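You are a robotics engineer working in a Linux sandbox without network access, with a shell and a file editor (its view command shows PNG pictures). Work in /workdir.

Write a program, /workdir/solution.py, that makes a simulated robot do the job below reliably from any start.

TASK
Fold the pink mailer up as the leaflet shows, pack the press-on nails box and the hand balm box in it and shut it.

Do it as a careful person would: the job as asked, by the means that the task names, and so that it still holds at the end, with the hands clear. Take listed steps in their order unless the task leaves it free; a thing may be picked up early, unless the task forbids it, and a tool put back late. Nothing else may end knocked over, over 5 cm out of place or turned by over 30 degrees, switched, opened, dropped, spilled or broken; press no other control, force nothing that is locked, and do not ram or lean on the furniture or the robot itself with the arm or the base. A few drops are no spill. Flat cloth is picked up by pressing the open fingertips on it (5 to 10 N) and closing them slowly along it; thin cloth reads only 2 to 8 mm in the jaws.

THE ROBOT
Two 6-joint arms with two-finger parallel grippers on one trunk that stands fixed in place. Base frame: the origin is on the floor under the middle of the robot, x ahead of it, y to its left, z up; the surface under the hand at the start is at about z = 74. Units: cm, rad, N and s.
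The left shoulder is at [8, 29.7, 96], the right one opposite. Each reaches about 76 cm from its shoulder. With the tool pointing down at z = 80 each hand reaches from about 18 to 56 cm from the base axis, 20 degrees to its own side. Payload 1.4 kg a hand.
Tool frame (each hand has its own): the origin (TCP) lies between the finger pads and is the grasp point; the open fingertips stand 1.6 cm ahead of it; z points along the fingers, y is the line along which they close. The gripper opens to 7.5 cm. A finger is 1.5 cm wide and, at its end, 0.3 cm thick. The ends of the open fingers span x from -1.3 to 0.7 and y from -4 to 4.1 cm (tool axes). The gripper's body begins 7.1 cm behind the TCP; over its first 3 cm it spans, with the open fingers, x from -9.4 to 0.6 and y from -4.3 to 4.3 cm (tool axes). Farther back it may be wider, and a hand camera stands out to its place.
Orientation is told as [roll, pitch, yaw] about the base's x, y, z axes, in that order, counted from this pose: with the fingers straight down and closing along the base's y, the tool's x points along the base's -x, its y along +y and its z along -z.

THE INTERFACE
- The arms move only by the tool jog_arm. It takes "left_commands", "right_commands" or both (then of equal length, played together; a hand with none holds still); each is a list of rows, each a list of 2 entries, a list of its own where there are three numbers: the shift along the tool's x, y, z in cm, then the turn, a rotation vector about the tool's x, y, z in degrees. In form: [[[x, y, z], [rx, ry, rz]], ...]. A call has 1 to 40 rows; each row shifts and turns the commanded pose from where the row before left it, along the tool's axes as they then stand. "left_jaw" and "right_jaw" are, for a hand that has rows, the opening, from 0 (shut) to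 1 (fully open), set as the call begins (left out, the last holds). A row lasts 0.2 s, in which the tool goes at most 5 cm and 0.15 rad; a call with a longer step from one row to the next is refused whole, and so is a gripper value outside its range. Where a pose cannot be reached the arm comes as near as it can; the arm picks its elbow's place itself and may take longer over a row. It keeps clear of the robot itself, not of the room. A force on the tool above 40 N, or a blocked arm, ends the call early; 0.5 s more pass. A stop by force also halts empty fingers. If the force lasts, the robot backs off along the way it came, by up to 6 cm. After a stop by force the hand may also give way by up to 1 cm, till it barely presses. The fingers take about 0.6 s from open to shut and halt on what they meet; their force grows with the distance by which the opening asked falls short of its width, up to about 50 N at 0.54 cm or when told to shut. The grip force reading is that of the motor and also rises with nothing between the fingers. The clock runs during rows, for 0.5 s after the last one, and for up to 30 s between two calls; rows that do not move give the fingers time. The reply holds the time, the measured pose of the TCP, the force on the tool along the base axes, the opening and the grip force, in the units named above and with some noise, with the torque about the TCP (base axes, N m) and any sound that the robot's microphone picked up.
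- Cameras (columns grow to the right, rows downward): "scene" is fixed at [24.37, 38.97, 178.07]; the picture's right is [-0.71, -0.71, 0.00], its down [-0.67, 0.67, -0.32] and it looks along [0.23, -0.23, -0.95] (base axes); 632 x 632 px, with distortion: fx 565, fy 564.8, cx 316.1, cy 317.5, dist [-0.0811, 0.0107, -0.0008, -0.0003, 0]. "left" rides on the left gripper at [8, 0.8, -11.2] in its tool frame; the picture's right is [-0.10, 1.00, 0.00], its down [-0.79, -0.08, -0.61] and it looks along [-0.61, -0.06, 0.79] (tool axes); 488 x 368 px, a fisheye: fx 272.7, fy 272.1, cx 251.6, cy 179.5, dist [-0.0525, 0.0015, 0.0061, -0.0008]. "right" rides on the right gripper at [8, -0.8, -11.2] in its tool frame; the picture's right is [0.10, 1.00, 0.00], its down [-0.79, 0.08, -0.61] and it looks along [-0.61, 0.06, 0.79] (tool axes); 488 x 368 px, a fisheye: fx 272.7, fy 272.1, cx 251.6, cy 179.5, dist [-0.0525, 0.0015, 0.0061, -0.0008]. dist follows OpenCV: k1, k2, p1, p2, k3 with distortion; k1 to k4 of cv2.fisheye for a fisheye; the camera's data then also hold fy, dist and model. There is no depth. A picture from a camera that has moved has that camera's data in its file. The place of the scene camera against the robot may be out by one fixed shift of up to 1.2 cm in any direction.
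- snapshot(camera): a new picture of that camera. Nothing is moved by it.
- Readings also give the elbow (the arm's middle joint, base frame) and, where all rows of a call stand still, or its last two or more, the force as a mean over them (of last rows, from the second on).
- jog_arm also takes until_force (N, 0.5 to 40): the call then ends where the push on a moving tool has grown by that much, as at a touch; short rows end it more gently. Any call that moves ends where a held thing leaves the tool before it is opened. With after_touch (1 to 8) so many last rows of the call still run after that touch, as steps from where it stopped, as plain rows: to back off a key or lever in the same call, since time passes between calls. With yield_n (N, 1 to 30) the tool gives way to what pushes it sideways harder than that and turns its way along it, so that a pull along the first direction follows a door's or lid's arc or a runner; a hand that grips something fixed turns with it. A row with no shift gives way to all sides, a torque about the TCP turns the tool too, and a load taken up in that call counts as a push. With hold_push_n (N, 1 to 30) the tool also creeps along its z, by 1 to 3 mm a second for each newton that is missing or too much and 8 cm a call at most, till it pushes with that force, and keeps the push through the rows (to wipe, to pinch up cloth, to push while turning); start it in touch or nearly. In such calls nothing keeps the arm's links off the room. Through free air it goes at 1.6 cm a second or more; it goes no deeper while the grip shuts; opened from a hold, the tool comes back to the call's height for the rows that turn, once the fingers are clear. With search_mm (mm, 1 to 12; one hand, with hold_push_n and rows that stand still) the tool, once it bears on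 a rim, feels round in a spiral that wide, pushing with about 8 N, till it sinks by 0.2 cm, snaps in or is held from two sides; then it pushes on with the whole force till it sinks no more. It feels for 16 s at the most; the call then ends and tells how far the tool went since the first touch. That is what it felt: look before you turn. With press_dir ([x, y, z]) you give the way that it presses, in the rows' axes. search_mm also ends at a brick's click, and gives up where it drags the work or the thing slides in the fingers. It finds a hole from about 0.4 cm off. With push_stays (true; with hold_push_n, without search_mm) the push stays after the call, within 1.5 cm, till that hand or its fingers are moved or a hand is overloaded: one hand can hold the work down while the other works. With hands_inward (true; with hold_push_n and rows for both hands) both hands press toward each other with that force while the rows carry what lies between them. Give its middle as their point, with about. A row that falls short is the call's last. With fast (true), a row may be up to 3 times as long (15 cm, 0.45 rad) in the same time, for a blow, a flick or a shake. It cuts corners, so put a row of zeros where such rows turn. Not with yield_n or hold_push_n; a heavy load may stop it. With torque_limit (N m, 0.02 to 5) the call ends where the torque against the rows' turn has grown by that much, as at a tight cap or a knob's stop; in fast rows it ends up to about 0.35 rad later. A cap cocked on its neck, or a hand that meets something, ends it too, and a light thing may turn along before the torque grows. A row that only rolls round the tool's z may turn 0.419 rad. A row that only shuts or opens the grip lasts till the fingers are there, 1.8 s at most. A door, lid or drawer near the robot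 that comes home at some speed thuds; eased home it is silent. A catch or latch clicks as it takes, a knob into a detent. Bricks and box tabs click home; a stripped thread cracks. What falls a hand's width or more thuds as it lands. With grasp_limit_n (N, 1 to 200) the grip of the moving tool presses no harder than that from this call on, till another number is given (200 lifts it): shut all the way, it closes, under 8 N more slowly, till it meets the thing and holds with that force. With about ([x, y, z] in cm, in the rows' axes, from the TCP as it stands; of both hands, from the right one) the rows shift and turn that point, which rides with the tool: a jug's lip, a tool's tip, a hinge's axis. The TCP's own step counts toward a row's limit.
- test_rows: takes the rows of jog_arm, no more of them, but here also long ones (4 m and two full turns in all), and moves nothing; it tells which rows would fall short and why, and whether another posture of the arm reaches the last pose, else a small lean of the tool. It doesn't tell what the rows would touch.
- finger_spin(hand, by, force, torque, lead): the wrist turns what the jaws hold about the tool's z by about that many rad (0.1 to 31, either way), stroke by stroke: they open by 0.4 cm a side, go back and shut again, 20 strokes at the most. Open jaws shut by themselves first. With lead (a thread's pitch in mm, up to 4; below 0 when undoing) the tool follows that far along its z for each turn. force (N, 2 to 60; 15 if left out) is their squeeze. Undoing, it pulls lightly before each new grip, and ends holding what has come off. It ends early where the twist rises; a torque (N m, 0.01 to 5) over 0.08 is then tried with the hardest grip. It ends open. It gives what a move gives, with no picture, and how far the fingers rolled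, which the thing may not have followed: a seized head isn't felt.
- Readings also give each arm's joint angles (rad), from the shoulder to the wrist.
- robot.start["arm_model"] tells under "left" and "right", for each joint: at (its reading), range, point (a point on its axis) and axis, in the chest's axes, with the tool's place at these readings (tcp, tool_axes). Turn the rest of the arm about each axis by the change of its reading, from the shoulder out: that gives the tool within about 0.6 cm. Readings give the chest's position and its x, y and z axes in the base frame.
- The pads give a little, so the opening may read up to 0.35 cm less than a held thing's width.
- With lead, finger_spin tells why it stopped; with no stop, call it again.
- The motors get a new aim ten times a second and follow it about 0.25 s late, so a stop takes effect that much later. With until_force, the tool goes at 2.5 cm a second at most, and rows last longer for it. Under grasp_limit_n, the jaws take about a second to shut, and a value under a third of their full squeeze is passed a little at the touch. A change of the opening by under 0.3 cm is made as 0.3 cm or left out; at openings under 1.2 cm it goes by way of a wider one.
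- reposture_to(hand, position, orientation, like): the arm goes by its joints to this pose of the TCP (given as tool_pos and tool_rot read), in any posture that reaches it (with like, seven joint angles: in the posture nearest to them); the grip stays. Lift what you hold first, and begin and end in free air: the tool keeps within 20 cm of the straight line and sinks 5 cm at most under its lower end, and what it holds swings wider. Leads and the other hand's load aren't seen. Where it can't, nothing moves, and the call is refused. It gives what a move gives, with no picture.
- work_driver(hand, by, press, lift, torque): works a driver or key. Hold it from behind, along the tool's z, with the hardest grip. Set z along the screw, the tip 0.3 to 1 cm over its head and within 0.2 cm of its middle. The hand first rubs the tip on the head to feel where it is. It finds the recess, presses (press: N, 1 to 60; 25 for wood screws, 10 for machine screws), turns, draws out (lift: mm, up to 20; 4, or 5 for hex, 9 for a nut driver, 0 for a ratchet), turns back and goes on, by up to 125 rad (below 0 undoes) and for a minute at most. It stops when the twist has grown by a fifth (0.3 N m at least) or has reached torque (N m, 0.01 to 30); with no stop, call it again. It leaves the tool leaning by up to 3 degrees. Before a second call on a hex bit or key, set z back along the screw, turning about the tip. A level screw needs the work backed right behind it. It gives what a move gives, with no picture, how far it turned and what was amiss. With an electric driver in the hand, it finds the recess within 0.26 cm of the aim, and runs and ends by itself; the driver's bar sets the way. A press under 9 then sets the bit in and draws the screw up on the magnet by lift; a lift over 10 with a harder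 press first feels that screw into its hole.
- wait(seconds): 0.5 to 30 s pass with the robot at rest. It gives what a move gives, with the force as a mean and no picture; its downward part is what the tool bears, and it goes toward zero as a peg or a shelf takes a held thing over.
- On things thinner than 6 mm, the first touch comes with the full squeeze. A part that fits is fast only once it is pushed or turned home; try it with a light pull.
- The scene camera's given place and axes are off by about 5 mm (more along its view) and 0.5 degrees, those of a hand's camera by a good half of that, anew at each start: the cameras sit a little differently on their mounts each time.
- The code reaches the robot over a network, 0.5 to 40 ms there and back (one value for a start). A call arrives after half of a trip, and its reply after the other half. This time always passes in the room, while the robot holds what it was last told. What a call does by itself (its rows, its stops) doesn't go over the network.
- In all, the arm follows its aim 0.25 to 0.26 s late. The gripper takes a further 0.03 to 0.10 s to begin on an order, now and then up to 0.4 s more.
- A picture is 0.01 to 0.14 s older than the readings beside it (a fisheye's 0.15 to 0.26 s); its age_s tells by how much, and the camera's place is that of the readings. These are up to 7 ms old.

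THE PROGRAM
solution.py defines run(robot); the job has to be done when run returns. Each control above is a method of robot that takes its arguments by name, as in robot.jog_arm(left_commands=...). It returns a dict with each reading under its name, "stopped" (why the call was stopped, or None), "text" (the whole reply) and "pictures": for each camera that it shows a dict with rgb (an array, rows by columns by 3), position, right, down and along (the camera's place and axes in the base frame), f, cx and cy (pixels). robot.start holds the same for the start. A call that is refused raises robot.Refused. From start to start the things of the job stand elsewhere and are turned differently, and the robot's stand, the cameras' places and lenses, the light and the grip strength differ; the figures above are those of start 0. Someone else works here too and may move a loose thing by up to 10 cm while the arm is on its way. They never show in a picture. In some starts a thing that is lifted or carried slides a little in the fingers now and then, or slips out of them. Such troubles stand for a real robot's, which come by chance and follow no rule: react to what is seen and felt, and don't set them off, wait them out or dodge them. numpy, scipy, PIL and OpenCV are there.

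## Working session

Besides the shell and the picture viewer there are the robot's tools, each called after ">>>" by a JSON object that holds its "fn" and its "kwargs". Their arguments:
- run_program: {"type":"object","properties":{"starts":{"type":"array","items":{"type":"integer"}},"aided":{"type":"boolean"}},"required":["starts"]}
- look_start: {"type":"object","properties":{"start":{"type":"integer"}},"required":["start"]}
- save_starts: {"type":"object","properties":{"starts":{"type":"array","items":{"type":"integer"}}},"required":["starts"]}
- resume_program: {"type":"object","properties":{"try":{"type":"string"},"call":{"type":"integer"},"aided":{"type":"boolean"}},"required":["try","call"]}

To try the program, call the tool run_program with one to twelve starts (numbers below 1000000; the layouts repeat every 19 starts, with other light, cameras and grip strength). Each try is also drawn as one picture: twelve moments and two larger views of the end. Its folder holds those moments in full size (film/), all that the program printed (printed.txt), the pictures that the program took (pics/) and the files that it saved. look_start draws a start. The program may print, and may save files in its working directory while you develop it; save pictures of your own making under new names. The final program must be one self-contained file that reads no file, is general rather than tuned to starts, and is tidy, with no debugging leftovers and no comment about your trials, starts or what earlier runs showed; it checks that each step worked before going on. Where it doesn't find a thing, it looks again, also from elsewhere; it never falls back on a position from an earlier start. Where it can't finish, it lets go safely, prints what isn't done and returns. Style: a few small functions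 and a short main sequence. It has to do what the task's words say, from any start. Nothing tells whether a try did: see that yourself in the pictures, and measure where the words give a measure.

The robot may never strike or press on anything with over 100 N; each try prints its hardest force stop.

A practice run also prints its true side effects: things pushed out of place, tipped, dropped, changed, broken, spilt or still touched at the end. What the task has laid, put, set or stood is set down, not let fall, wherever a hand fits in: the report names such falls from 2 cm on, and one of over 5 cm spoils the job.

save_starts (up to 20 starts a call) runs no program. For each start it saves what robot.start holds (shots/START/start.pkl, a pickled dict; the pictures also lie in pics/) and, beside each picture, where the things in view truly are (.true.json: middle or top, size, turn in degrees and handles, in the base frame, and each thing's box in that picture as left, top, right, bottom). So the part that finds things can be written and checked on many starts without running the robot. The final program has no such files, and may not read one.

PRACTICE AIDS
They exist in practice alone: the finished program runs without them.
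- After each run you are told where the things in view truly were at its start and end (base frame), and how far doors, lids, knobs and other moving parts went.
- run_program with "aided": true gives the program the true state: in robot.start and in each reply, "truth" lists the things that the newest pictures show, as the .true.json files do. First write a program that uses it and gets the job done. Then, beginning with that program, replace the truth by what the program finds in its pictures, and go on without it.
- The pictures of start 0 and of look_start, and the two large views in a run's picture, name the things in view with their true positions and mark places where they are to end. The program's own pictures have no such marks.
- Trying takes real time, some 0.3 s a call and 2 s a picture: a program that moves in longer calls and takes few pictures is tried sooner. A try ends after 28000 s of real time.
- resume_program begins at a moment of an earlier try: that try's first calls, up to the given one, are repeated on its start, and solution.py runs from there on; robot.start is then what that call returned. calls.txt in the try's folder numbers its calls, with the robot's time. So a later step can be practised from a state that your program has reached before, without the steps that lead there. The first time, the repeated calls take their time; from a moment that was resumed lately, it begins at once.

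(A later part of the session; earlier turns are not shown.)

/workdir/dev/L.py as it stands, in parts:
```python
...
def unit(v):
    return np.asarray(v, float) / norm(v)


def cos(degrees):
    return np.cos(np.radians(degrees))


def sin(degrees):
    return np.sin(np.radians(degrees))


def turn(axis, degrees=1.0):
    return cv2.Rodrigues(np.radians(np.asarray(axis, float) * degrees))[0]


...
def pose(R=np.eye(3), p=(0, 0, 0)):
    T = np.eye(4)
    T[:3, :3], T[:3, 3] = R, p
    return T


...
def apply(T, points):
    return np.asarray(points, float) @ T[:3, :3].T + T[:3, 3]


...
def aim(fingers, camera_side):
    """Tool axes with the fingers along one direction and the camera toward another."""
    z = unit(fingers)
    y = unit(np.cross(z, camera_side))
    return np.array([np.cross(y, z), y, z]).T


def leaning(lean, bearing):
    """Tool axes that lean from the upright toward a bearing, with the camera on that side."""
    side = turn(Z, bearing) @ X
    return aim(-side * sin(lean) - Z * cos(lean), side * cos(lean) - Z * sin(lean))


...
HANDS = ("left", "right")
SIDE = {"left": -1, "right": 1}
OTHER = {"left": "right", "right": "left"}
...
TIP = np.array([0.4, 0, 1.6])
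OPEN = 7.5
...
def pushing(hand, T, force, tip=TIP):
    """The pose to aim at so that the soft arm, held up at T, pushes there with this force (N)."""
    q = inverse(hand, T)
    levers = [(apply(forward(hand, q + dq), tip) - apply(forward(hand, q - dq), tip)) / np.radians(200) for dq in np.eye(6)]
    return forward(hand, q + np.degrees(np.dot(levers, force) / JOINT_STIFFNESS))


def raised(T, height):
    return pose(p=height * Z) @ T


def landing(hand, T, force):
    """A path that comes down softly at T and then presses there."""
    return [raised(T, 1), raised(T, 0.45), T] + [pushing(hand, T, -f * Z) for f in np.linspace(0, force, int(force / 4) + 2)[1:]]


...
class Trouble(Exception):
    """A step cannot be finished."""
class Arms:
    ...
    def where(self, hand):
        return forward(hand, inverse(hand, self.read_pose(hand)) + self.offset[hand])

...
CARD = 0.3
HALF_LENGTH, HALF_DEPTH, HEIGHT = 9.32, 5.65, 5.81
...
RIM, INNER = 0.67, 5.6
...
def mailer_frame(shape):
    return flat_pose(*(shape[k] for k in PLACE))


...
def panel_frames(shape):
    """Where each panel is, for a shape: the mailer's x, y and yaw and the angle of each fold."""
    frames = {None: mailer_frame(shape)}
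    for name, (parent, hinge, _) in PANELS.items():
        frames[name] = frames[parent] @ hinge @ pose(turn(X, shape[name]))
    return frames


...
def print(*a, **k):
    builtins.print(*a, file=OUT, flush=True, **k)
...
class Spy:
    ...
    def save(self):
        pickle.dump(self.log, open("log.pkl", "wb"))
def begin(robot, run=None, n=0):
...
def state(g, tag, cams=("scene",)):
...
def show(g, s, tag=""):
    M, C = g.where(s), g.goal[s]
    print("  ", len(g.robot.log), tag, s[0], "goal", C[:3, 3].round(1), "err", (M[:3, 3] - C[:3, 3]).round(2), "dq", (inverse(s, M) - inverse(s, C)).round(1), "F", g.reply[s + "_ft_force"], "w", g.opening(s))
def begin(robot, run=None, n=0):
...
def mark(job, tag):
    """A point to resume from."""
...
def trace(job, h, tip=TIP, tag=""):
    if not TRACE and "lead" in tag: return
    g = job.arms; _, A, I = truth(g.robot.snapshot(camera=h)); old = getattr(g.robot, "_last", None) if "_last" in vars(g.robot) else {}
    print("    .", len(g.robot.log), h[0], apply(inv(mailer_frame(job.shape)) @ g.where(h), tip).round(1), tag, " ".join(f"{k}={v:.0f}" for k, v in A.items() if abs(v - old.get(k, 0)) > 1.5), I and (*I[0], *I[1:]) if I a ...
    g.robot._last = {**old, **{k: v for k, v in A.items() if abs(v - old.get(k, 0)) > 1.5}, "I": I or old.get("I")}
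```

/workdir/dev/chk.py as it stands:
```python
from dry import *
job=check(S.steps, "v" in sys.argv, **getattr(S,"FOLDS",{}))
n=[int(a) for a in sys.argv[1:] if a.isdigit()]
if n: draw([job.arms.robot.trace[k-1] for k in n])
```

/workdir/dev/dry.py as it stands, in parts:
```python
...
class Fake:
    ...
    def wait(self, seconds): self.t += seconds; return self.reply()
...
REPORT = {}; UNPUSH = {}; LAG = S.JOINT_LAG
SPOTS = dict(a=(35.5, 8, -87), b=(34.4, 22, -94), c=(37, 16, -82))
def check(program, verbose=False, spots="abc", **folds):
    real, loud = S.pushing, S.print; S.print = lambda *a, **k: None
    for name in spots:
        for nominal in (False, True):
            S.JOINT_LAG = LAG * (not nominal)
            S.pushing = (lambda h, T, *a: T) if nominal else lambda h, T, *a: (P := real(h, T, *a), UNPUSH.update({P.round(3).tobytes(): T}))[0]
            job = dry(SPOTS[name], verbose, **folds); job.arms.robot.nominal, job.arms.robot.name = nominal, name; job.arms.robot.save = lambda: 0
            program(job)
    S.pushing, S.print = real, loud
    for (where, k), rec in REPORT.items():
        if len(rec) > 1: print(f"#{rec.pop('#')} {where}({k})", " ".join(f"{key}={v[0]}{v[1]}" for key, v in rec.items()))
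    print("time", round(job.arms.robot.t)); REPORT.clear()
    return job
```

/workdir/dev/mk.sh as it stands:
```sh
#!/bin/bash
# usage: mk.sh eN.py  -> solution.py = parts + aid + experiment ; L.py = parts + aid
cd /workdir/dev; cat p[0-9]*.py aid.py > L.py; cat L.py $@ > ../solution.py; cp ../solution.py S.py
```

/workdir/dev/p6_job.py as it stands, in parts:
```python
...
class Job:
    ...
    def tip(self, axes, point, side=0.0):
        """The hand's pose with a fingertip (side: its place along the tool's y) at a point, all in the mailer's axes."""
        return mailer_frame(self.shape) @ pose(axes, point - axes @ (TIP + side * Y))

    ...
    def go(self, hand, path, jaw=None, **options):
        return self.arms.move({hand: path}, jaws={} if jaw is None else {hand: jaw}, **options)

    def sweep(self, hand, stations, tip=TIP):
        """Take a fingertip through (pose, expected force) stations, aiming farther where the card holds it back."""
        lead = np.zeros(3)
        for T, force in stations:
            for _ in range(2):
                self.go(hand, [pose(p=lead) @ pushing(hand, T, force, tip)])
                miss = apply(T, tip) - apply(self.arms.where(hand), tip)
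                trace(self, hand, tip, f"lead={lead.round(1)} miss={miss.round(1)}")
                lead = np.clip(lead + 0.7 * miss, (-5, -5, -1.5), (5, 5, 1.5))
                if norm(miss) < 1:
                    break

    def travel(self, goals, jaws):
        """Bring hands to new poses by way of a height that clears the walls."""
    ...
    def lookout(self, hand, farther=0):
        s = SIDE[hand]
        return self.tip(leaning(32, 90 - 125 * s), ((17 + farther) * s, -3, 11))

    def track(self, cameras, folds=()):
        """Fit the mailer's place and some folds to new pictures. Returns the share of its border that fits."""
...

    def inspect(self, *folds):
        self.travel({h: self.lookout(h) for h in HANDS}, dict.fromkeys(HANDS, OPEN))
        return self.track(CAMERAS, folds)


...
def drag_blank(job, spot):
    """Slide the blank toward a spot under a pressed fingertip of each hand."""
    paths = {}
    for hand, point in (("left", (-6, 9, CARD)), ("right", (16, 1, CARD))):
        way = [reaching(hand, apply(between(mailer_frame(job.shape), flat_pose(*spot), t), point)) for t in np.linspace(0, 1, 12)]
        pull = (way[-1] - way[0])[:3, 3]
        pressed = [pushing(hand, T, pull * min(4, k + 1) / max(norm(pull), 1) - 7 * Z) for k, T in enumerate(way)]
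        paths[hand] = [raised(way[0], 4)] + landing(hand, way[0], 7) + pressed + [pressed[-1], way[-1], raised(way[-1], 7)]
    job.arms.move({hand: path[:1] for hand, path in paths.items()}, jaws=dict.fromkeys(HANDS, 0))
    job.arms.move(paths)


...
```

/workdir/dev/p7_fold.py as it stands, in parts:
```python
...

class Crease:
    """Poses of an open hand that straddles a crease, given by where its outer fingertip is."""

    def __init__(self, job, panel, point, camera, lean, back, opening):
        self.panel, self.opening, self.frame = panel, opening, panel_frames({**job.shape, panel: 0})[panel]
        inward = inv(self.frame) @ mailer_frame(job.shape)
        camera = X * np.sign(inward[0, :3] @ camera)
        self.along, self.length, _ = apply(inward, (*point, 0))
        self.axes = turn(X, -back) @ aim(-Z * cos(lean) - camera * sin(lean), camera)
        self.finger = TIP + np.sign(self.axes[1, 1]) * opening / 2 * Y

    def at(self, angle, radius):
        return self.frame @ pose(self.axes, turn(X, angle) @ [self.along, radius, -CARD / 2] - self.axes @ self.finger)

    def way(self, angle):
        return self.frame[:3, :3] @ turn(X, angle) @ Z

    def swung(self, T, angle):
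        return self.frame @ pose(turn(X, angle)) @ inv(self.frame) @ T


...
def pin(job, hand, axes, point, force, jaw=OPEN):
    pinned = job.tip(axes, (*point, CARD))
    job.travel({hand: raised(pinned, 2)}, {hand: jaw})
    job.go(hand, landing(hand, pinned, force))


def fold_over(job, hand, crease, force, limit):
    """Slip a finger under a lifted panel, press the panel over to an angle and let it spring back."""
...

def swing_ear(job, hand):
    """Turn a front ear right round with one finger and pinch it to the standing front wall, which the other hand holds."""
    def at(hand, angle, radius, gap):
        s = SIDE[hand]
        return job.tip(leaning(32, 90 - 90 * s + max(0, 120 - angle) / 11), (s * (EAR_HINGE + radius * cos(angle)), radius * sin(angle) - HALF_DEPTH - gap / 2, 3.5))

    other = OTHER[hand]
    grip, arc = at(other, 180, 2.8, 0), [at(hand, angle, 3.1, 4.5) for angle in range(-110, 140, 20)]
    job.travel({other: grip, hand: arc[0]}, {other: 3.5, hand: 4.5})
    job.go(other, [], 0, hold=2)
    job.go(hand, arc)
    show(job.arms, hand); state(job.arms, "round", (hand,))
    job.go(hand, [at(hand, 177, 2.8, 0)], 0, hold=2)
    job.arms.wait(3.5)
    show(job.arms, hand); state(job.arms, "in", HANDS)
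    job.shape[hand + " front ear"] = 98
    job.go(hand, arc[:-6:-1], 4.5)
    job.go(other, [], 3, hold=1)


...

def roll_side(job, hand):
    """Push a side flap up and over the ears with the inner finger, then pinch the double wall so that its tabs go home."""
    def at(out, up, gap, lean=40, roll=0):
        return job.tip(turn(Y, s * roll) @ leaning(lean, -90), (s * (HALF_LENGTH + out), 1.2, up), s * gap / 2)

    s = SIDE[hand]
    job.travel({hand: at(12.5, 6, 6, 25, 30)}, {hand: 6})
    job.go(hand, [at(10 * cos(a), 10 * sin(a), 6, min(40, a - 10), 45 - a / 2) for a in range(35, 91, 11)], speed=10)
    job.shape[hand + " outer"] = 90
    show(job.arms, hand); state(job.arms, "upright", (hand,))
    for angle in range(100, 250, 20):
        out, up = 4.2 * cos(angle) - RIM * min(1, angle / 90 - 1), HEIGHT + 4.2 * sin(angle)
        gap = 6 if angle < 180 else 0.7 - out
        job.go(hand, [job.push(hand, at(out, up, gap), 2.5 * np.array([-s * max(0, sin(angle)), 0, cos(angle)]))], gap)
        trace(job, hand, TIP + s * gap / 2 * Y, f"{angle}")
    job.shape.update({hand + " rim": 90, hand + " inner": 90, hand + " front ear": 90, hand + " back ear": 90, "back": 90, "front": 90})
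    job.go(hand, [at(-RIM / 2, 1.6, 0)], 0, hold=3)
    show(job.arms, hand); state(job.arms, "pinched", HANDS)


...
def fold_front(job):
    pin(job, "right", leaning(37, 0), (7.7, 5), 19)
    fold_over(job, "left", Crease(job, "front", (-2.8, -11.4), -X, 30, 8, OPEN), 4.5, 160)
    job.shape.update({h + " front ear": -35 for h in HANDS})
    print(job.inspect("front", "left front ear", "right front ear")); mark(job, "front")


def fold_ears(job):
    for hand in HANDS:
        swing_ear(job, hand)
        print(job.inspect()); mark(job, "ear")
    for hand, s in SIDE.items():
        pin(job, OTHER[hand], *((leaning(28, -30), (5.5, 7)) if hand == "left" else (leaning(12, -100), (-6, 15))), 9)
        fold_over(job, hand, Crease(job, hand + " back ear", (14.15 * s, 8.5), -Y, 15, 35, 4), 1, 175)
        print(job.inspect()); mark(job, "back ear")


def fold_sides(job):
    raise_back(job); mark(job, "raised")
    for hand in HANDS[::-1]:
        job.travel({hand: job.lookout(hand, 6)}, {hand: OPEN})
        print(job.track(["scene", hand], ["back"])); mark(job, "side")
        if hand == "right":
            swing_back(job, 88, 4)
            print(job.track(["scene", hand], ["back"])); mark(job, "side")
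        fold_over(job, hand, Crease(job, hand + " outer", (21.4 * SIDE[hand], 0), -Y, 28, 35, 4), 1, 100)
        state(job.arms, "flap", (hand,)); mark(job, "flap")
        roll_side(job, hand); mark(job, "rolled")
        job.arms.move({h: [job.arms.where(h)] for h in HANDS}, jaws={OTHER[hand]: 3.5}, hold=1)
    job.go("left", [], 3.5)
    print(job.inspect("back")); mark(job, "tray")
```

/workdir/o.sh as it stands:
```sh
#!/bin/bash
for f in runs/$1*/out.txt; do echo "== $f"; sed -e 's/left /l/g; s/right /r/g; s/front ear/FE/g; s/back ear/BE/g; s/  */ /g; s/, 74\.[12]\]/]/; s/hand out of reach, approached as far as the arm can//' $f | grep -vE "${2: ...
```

```bash
cd /workdir/dev && python3 - <<'E'
p=open('p7_fold.py').read()
a=p.index("class Crease"); b=p.index("    def way(")
p=p[:a]+'''class Crease:
    """Poses of an open hand that straddles a crease, given by where its outer fingertip is."""

    def __init__(self, job, panel, point, camera, lean, back, opening):
        self.panel, self.lean, self.back, self.opening = panel, lean, back, opening
        self.frame = panel_frames({**job.shape, panel: 0})[panel]
        inward = inv(self.frame) @ mailer_frame(job.shape)
        self.camera = X * np.sign(inward[0, :3] @ camera)
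        self.along, self.length, _ = apply(inward, (*point, 0))
        self.finger = TIP - self.camera[0] * opening / 2 * Y

    def at(self, angle, radius):
        lean = np.interp(angle, (10, 80), np.broadcast_to(self.lean, 2))
        axes = turn(X, -self.back) @ aim(-Z * cos(lean) - self.camera * sin(lean), self.camera)
        return self.frame @ pose(axes, turn(X, angle) @ [self.along, radius, -CARD / 2] - axes @ self.finger)

'''+p[b:]
a=p.index("def swing_ear"); b=p.index("def roll_side")
p=p[:a]+'''def hold_front(job, hand, along, press):
    """Pinch the standing front wall and bear down on it."""
    grip = job.tip(leaning(32, 90 - 90 * SIDE[hand]), (along * SIDE[hand], -HALF_DEPTH, 3.3))
    job.travel({hand: grip}, {hand: 3.5})
    job.go(hand, [], 0, hold=2, grasp_limit_n=200)
    job.go(hand, [pushing(hand, job.arms.where(hand), -press * Z)])


def swing_flap(job, hand, panel, height, lean, first):
    """Turn an upright flap right round with one finger and pinch it to its wall, so that it springs back to square."""
    def at(angle, radius, gap):
        axes = turn(Z, job.shape["yaw"]) @ leaning(lean, 90 - 90 * SIDE[hand] + max(0, 120 - angle) / 11)
        return pose(axes, apply(frame, (height * np.sign(frame[2, 0]), radius * cos(angle), radius * sin(angle) - gap / 2)) - axes @ TIP)

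    frame = panel_frames({**job.shape, panel: 0})[panel]
    arc = [at(angle, 3.1, 4.5) for angle in range(first, 140, 20)]
    job.travel({hand: arc[0] @ pose(p=-6 * Z)}, {hand: 4.5})
    job.go(hand, arc)
    state(job.arms, "round", (hand,))
    job.go(hand, [at(177, 2.6, 0)], 0, hold=2)
    job.arms.wait(3.5)
    state(job.arms, "in", (hand,))
    job.shape[panel] = 98
    job.go(hand, arc[:-5:-1] + [arc[-4] @ pose(p=-5 * Z)], 4.5)


def swing_held(job, hand, panel, angle, push=0, press=0):
    """Turn a panel that a hand holds to an angle, pushing along the way and pressing down (N)."""
    hinge, start = panel_frames(job.shape)[panel], job.arms.where(hand)
    path = [hinge @ pose(turn(X, a)) @ inv(hinge) @ start for a in np.linspace(0, angle - job.shape[panel], 12)]
    job.go(hand, [pushing(hand, T, push * unit(np.cross(hinge[:3, 0], (T - hinge)[:3, 3])) - press * Z) for T in path[1:]])
    job.shape[panel] = angle
    state(job.arms, f"{panel} {angle:.0f}", (hand,))


def raise_back(job):
    """Turn the back wall up by its left ear, taking a new grip as often as needed, and keep hold of that ear."""
    def grip():
        ear = panel_frames({**job.shape, "left back ear": 92})["left back ear"]
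        return pose(turn(Z, job.shape["yaw"]) @ leaning(-8, -90), apply(ear, (3.6, 3.4, 0)))

    job.travel({"left": raised(grip(), 6.5)}, {"left": 4})
    for stroke in range(5):
        if stroke != 1:
            pin(job, "right", leaning(30, 0), (4.3, 0, CARD), 14, 0)
        job.go("left", [grip()])
        job.go("left", [], 0, hold=3)
        swing_held(job, "left", "back", min(job.shape["back"] + 65, 87), push=2.5)
        if stroke:
            job.watch("right", "back"); mark(job, "raised")
            if job.shape["back"] > 77:
                return swing_held(job, "left", "back", 88, press=4)
        job.arms.wait(3)
        swing_held(job, "left", "back", 0.63 * job.shape["back"] - 10)
        job.release("left", 2.5)
    raise Trouble("the back wall would not stand")


'''+p[b:]
p=p.replace("pinned = job.tip(axes, (*point, CARD))","pinned = job.tip(axes, point)").replace("(7.7, 5), 19","(7.7, 5, CARD), 19").replace("(5.5, 7))","(5.5, 7, CARD))").replace("(-6, 15))","(-6, 15, CARD))")
p=p.replace("at(12.5, 6, 6, 25, 30)","at(12.5, 5.5, 6, 15, 30)").replace("min(40, a - 10), 45 - a / 2) for a in range(35, 91, 11)","min(40, a - 15), 45 - a / 2) for a in range(30, 91, 12)")
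p=p.replace("""        swing_ear(job, hand)
        print(job.inspect()); mark(job, "ear")""","""        hold_front(job, OTHER[hand], 6.2, 3)
        swing_flap(job, hand, hand + " front ear", 3.35, 32, -110)
        job.release(OTHER[hand], 3)
        print(job.inspect(hand + " front ear")); mark(job, "ear")""")
a=p.index("def fold_sides")
p=p[:a]+'''def press_rims(job):
    """Press both double walls down, so that their tabs go right into the slots."""
    for hand, s in SIDE.items():
        axes, point = leaning(24, 90 - 95 * s), (s * (HALF_LENGTH - RIM / 2), 0, HEIGHT + CARD)
        job.travel({hand: raised(job.tip(axes, point), 2.5)}, {hand: 3.5})
        job.arms.wait(0.5)
        print(job.track([hand])); mark(job, "hover")
        job.go(hand, landing(hand, job.tip(axes, point), 20), hold=8)
        trace(job, hand); show(job.arms, hand)
        job.watch(hand)


def fold_sides(job):
    raise_back(job); mark(job, "held")
    for hand in HANDS[::-1]:
        print(job.watch(hand, "back")); mark(job, "side")
        fold_over(job, hand, Crease(job, hand + " outer", (21.4 * SIDE[hand], 0), -Y, (10, 28), 35, 4), 1, 100)
        roll_side(job, hand); mark(job, "rolled")
        job.go(hand, [job.arms.where(hand)])
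        job.release(OTHER[hand], 3.5)
    job.release("left", 3.5)
    print(job.inspect("back")); mark(job, "tray")
    press_rims(job)
    print(job.inspect("back")); mark(job, "pressed")
'''
open('p7_fold.py','w').write(p)
p=open('p6_job.py').read()
p=p.replace('''    def sweep(self''','''    def release(self, hand, opening):
        self.go(hand, [self.arms.where(hand)])
        self.go(hand, [], opening, hold=1)

    def sweep(self''')
p=p.replace('''    def inspect(self''','''    def watch(self, hand, *folds):
        self.travel({hand: self.lookout(hand, 6)}, {hand: OPEN})
        return self.track(["scene", hand], folds)

    def inspect(self''')
p=p.replace('("left", (-6, 9, CARD))','("left", (-5, 9, CARD))')
open('p6_job.py','w').write(p)
p=open('dry.py').read()
p=p.replace("c=(37, 16, -82))","c=(37, 16, -82), d=(34.3, 17, -79), e=(35, 14, -90), f=(36.5, 15.5, -86), g=(33.7, 12.5, -94))").replace('spots="abc"','spots=getattr(S, "SPOTS", "abcd")')
open('dry.py','w').write(p)
E
cat > e9.py <<'E'


TRACE = False
FOLDS = dict(front=90, left_front_ear=100, right_front_ear=100, left_back_ear=100, right_back_ear=100, left_inner=14, right_inner=14)
def steps(job):
    fold_sides(job)


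def run(robot):
    job = begin(robot, "037_start0", 194)
    try:
        steps(job)
    finally:
        job.arms.robot.save()
E
sed -i 's/^SPOTS = dict/ALL = dict/; s/dry(SPOTS\[name\]/dry(ALL[name]/' dry.py; ./mk.sh e9.py && python3 chk.py | grep -v "rim:fing"
```

```text
#55 raise_back:18>swing_held:4(1) L>lid:body=0.1a10 L>tuck:body=-0.1a10
#153 fold_sides:5>roll_side:13(1) R>right inner:body=2.0d0 R>right inner:motor=-0.1a0
#230 fold_sides:5>roll_side:7(2) plate=1.1d
time 125
```

```bash
cd /workdir/dev && sed -i 's/min(40, a - 15), 45 - a \/ 2)/a \/ 2.4, 45 - a \/ 2)/; s/at(12.5, 5.5, 6, 15, 30)/at(12.5, 5.5, 6, 12, 30)/' p7_fold.py && ./mk.sh e9.py && python3 chk.py | grep -v "rim:fing"
```

```text
#55 raise_back:18>swing_held:4(1) L>lid:body=0.1a10 L>tuck:body=-0.1a10
#153 fold_sides:5>roll_side:13(1) R>right inner:body=2.0d0 R>right inner:motor=-0.1a0
time 125
```

>>> {"fn": "resume_program", "kwargs": {"try": "037_start0", "call": 194, "aided": true}}

```text
start 0: the program ran to its end; ended at 404 s after 158 calls; force stops 0; side effects: none; picture: runs/038_start0/film.png
truly, at the start (base frame, cm): pink mailer middle [34.7, 26.0, 74.1], turned -59.0 degrees; press-on nails box middle [57.0, -14.2, 75.6], turned 16.0 degrees; pink mailer inside top [35.0, 26.2, 74.3], turned -59.0 degrees; hand balm box middle [54.5, -5.2, 75.6], turned 16.0 degrees; guest towel middle [28.6, -39.0, 76.1], its own corners [[24.2, -34.2, 74.3], [30.2, -40.5, 74.6], [36.5, -49.0, 74.6], [33.8, -28.4, 74.5]], 35% lying open; pink mailer front wall middle [27.3, 21.7, 74.1], turned to 0.0 degrees (shut 90.0, open 0.0); pink mailer back wall middle [42.1, 30.4, 74.1], turned to -0.0 degrees (shut 90.0, open 0.0); pink mailer right outer wall middle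 [40.9, 15.5, 74.1], turned to -0.0 degrees (shut 90.0, open 0.0); pink mailer right front ear middle [33.3, 11.8, 74.1], turned to -0.0 degrees (shut 90.0, open 0.0); pink mailer right back ear middle [47.8, 20.4, 74.1], turned to 0.0 degrees (shut 90.0, open 0.0); pink mailer left outer wall middle [28.4, 36.6, 74.1], turned to -0.0 degrees (shut 90.0, open 0.0); pink mailer right wall top middle [42.6, 12.7, 74.1], turned to 0.0 degrees (shut 90.0, open 0.0); pink mailer left front ear middle [21.6, 31.6, 74.1], turned to -0.0 degrees (shut 90.0, open 0.0); pink mailer left back ear middle [36.1, 40.2, 74.1], turned to 0.0 degrees (shut 90.0, open 0.0); pink mailer left wall top middle [26.8, 39.3, 74.1], turned to 0.0 degrees (shut 90.0, open 0.0); pink mailer right inner wall middle [44.2, 10.0, 74.1], turned to 0.0 degrees (shut 90.0, open 0.0)
truly, at the end (base frame, cm): pink mailer middle [33.6, 12.0, 74.1], turned -79.0 degrees; press-on nails box middle [57.0, -14.2, 75.6], turned 16.0 degrees; pink mailer inside top [34.0, 12.0, 74.3], turned -79.0 degrees; hand balm box middle [54.5, -5.2, 75.6], turned 16.0 degrees; pink mailer right inner wall middle [35.8, 0.4, 80.0], turned to 60.4 degrees (shut 90.0, open 0.0); pink mailer right wall top middle [36.2, -1.8, 78.0], turned to 46.3 degrees (shut 90.0, open 0.0); pink mailer right front ear middle [32.1, 2.1, 77.0], turned to 81.1 degrees (shut 90.0, open 0.0); pink mailer right outer wall middle [35.8, 0.5, 75.9], turned to 37.0 degrees (shut 90.0, open 0.0); pink mailer left wall top middle [31.1, 25.5, 78.4], turned to 30.3 degrees (shut 90.0, open 0.0); pink mailer left inner wall middle [31.5, 23.4, 80.5], turned to 69.1 degrees (shut 90.0, open 0.0); pink mailer right back ear middle [41.2, 3.8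, 77.8], turned to 80.9 degrees (shut 90.0, open 0.0); pink mailer left outer wall middle [31.5, 23.3, 76.1], turned to 41.7 degrees (shut 90.0, open 0.0); pink mailer left front ear middle [28.7, 20.2, 77.0], turned to 89.9 degrees (shut 90.0, open 0.0); pink mailer front wall middle [27.9, 10.9, 77.0], turned to 86.9 degrees (shut 90.0, open 0.0); pink mailer left back ear middle [37.7, 22.3, 77.8], turned to 81.1 degrees (shut 90.0, open 0.0); pink mailer right lid wing middle [49.3, 4.4, 82.0], turned to 0.3 degrees (shut 90.0, open 0.0)
truly, parts that move: pink mailer front wall turns from 90 (shut) to 0 (open) degrees: 0 at the start, 0 to 91.3 on the way, 86.9 at the end; pink mailer back wall turns from 90 (shut) to 0 (open) degrees: -0 at the start, -0 to 88.7 on the way, 43.6 at the end; pink mailer right outer wall turns from 90 (shut) to 0 (open) degrees: -0 at the start, -0 to 90.7 on the way, 37 at the end; pink mailer right front ear turns from 90 (shut) to 0 (open) degrees: -0 at the start, -38.8 to 172 on the way, 81.1 at the end; pink mailer right back ear turns from 90 (shut) to 0 (open) degrees: 0 at the start, 0 to 172 on the way, 80.9 at the end; pink mailer left outer wall turns from 90 (shut) to 0 (open) degrees: -0 at the start, -0 to 90.7 on the way, 41.7 at the end; pink mailer right wall top turns from 90 (shut) to 0 (open) degrees: 0 at the start, 0 to 98.1 on the way, 46.3 at the end; pink mailer left front ear turns from 90 (shut) to 0 (open) degrees: -0 at the start, -38.8 to 172 on the way, 89.9 at the end
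```

```bash
cd /workdir && ./o.sh 038 'xxx' 200
```

```text
== runs/038_start0/out.txt
## 203 t=247.8 back 65 ([35.2, 17.6], -81.0, 0) F=89 B=64 Rt=1 Li=18 RF=100 LF=100 RB=100 LB=89
## 206 t=254.3 back 31 ([35.2, 17.6], -81.0, 0) F=89 B=30 Rt=1 RF=100 LF=100 RB=100 LB=90
## 212 t=262.3 back 87 ([35.1, 17.6], -81.0, 0) F=89 B=73 Rt=1 Li=18 RF=100 LF=100 RB=100 LB=89
@@ 217 t=267.3 raised | est 34.4 17.2 -80.8 LB=98 B=72 | true ([35.1, 17.5], -81.0, 0) F=89 B=73 Rt=1 Ri=13 Li=18 LF=100 RB=100 LB=89
## 220 t=274.8 back 35 ([35.1, 17.4], -80.0, 0) F=89 B=37 Rt=1 Ri=13 Li=18 LF=100 LB=89
## 229 t=286.9 back 87 ([34.9, 17.4], -79.0, 0) F=89 B=87 Rt=1 Li=18 RF=100 LF=100 RB=100 LB=89 lid=-7
@@ 234 t=291.2 raised | est 34.3 17.1 -79.3 LB=98 B=87 | true ([34.9, 17.4], -79.0, 0) F=89 B=87 Rt=1 Ri=13 Li=18 LF=100 LB=89 lid=-1
## 236 t=294.9 back 88 ([34.9, 17.4], -79.0, 0) F=89 B=89 Rt=1 Ri=13 Li=18 LF=100 LB=89 lid=-1
@@ 236 t=294.9 held | est 34.3 17.1 -79.3 LB=98 B=88 | true ([34.9, 17.4], -79.0, 0) F=89 B=89 Rt=1 Ri=13 Li=18 LF=100 LB=89 lid=-1
0.8504901960784313
@@ 240 t=296.7 side | est 34.3 17.0 -79.3 LB=98 B=87 | true ([34.9, 17.4], -79.0, 0) F=89 B=89 Rt=1 Ri=13 Li=18 LF=100 LB=89 lid=-1
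 253 r goal [37.1 5. 85.5] err [ 0.27 -0.1 0.05] dq [-0.1 0. 0. -0.4 0.5 -0.1] F [-2.8, -7.2, -0.2] w 6.02
## 254 t=319.0 upr([34.8, 17.5], -80.0, 0) B=89 Ro=78 Rt=6 Ri=21 Li=18 LF=100 RB=100 LB=90
 . 256 r [ 7.3 1.2 10.2] 100 LB=90 Ri=20 Rt=6 LF=100 Ro=90 RB=100 B=89 RF=100 (34.8, 17.5, 74.2, -80.0, 0)
 . 258 r [6.3 1. 9.5] 120 Ri=31 Rt=13 (34.8, 17.5, 74.1, -80.0, 0)
 . 260 r [5.3 1.2 8.8] 140 Ri=38 Rt=24 
 . 262 r [4.5 1.3 7.4] 160 Rt=42 Ri=41 
 . 264 r [4.4 1.3 5.8] 180 Rt=65 Li=18 
 . 266 r [4.1 1.4 4.6] 200 Rt=79 Ro=85 RB=96 RF=98 
 . 268 r [4.7 1.5 3.5] 220 Ri=46 Rt=87 Ro=87 RB=93 RF=94 F=90 
 . 270 r [5.7 1.5 2.6] 240 Ri=50 Rt=98 RB=90 RF=90 
 271 r goal [36.4 8.3 77.1] err [0.51 0.69 1.1 ] dq [ 0.1 -0.7 -0.8 -0.3 0.5 0. ] F [1.2, 5.8, -0.4] w 0.86
## 273 t=328.9 pinched ([34.9, 17.5], -79.0, 0) B=87 Ro=90 Rt=72 Ri=108 Li=18 RF=90 LF=100 RB=90 LB=90
@@ 273 t=328.9 rolled | est 34.3 17.0 -79.3 Ri=90 LB=98 Rt=90 B=90 | true ([34.9, 17.5], -79.0, 0) B=87 Ro=90 Rt=72 Ri=108 Li=18 RF=90 LF=100 RB=90 LB=90
0.8901098901098901
@@ 281 t=336.1 side | est 34.2 17.5 -78.9 Ri=90 Rt=90 B=84 | true ([34.9, 17.5], -79.0, 0) F=88 B=83 Ro=90 Rt=72 Ri=108 Li=18 RF=90 RB=90
 294 l goal [32.4 29.7 85.5] err [0.28 0.33 0.43] dq [-0.3 -0.4 -0.6 0.4 0.7 -0.1] F [5.5, 2.7, 0.8] w 6.0
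## 295 t=357.8 upr([35.2, 17.2], -79.0, 0) B=83 Ro=90 Lo=76 Rt=72 Lt=4 Ri=108 Li=25 RF=90 RB=90 LB=90
 . 297 l [-7.6 1.4 10.6] 100 Ri=108 Ro=90 Rt=72 Li=25 Lt=4 Lo=86 (35.2, 17.2, 74.2, -79.0, 0)
 . 299 l [-6.2 1.3 9.7] 120 Li=35 Lt=8 Lo=91 (35.2, 17.2, 74.1, -79.0, 0)
 . 301 l [-5.3 1.2 8.6] 140 Li=48 Lt=15 LB=93 
 . 303 l [-4.8 1.2 7.3] 160 Lt=19 Li=64 
 . 305 l [-4.7 1. 5.6] 180 Li=89 
 . 307 l [-4.3 1.4 4.6] 200 Li=106 Lt=16 Lo=83 (35.2, 17.2, 74.2, -79.0, 0)
 . 309 l [-4.5 1.9 3.9] 220 Li=112 Lo=89 LB=99 B=84 
 . 311 l [-6. 1.5 2.6] 240 Li=133 LB=90 LF=92 
 312 l goal [32.9 26.4 77.1] err [ 0.53 -0.3 0.65] dq [ 0.5 -1.3 -0.5 0.6 0.2 -0.2] F [-3.3, -4.2, 8.9] w 0.84
## 314 t=366.7 pinched ([35.2, 17.2], -79.0, 0) Ro=90 Lo=90 Rt=72 Lt=56 Ri=108 Li=123 RF=90 LF=90 RB=90 LB=90
@@ 314 t=366.7 rolled | est 34.2 17.5 -78.9 Li=90 Ri=90 Rt=90 Lt=90 | true ([35.2, 17.2], -79.0, 0) Ro=90 Lo=90 Rt=72 Lt=56 Ri=108 Li=123 RF=90 LF=90 RB=90 LB=90
0.8148893360160966
@@ 325 t=376.4 tray | est 34.7 16.5 -83.7 Rt=90 Lt=90 Li=90 Ri=90 Lo=90 | true ([35.2, 16.6], -83.0, 0) Ro=90 Lo=52 Rt=70 Lt=30 Ri=109 Li=70 RF=90 LF=90 RB=90 LB=87
0.4020618556701031
@@ 329 t=381.4 hover | est 34.0 16.9 -86.6 Li=90 Lt=90 Lo=90 Rt=90 Ri=90 | true ([35.2, 16.6], -83.0, 0) Ro=90 Lo=52 Rt=70 Lt=30 Ri=109 Li=70 RF=90 LF=90 LB=87
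 . 331 l [-9.8 -0.2 5.9] Li=85 Lt=35 LB=73 Lo=38 LF=90 Rt=47 Ri=64 Ro=52 F=88 (35.2, 16.6, 74.3, -83.0, 1)
 331 l goal [29.8 27.3 79.2] err [ 3.47 -0.41 2.36] dq [-0.3 -3.4 -2.9 -1. -1.3 0. ] F [0.3, 0.2, 21.1] w 3.48
0.23893805309734514
@@ 340 t=393.0 hover | est 33.8 17.4 -83.8 Ri=90 Rt=90 Ro=90 B=84 Lt=90 Li=90 | true ([35.1, 16.6], -83.0, 0) F=88 B=46 Ro=50 Rt=46 Lt=30 Ri=60 Li=70 RF=90 LF=90 RB=87 lid=-1
 . 342 r [13.1 -3.5 0.5] RF=80 Ro=23 Ri=68 Rt=51 RB=81 B=44 Lt=30 Li=69 (33.6, 12.0, 74.1, -79.0, 0)
 342 r goal [31. 2.5 75.1] err [0.97 1.52 1.12] dq [ 0. -1.3 -0.6 -2.1 -0.7 -0.2] F [-1.9, -0.1, 5.1] w 3.44
0.7956204379562044
@@ 352 t=404.1 pressed | est 32.7 11.7 -79.6 Ri=90 Rt=90 RF=90 Ro=90 Lt=90 Li=90 RB=90 Lo=90 LB=90 | true ([33.6, 12.0], -79.0, 0) F=87 Ro=37 Lo=42 Rt=46 Lt=30 Ri=60 Li=69 RF=81 LF=90 RB=81 LB=81
```

```bash
cd /workdir; ls; ls dev runs; cat o.sh; cat dev/mk.sh
```

```text
dev
o.sh
pics
runs
shots
solution.py
start0
v
dev:
L.py
L0.py
S.py
aid.py
aid0.py
chk.py
dry.py
dv.py
e5.py
e6.py
e7.py
e8.py
e9.py
mk.sh
old
ov.py
p1_geo.py
p2_rig.py
p3_model.py
p4_see.py
p5_eyes.py
p6_job.py
p7_fold.py
robot_dev.py
sheet.py
t.py
t2.py
t3.py
t4.py
t5.py
t6.py

runs:
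002_start0
003_start8
004_start8
005_start7
005_start8
006_start8
007_start8
008_start8
009_start8
010_start8
011_start8
012_start8
013_start8
014_start8
015_start8
016_start12
016_start17
016_start7
017_start10
017_start7
017_start8
018_start10
019_start10
020_start10
020_start8
021_start10
021_start8
022_start8
023_start8
024_start8
025_start8
026_start8
027_start10
027_start8
028_start10
028_start8
029_start10
029_start8
030_start10
031_start0
031_start10
032_start0
032_start10
033_start0
034_start0
035_start0
036_start0
037_start0
038_start0
#!/bin/bash
for f in runs/$1*/out.txt; do echo "== $f"; sed -e 's/left /l/g; s/right /r/g; s/front ear/FE/g; s/back ear/BE/g; s/  */ /g; s/, 74\.[12]\]/]/; s/hand out of reach, approached as far as the arm can//' $f | grep -vE "${2:-^$}" | cut -c1-${3:-220}; done
#!/bin/bash
# usage: mk.sh eN.py  -> solution.py = parts + aid + experiment ; L.py = parts + aid
cd /workdir/dev; cat p[0-9]*.py aid.py > L.py; cat L.py $@ > ../solution.py; cp ../solution.py S.py
```

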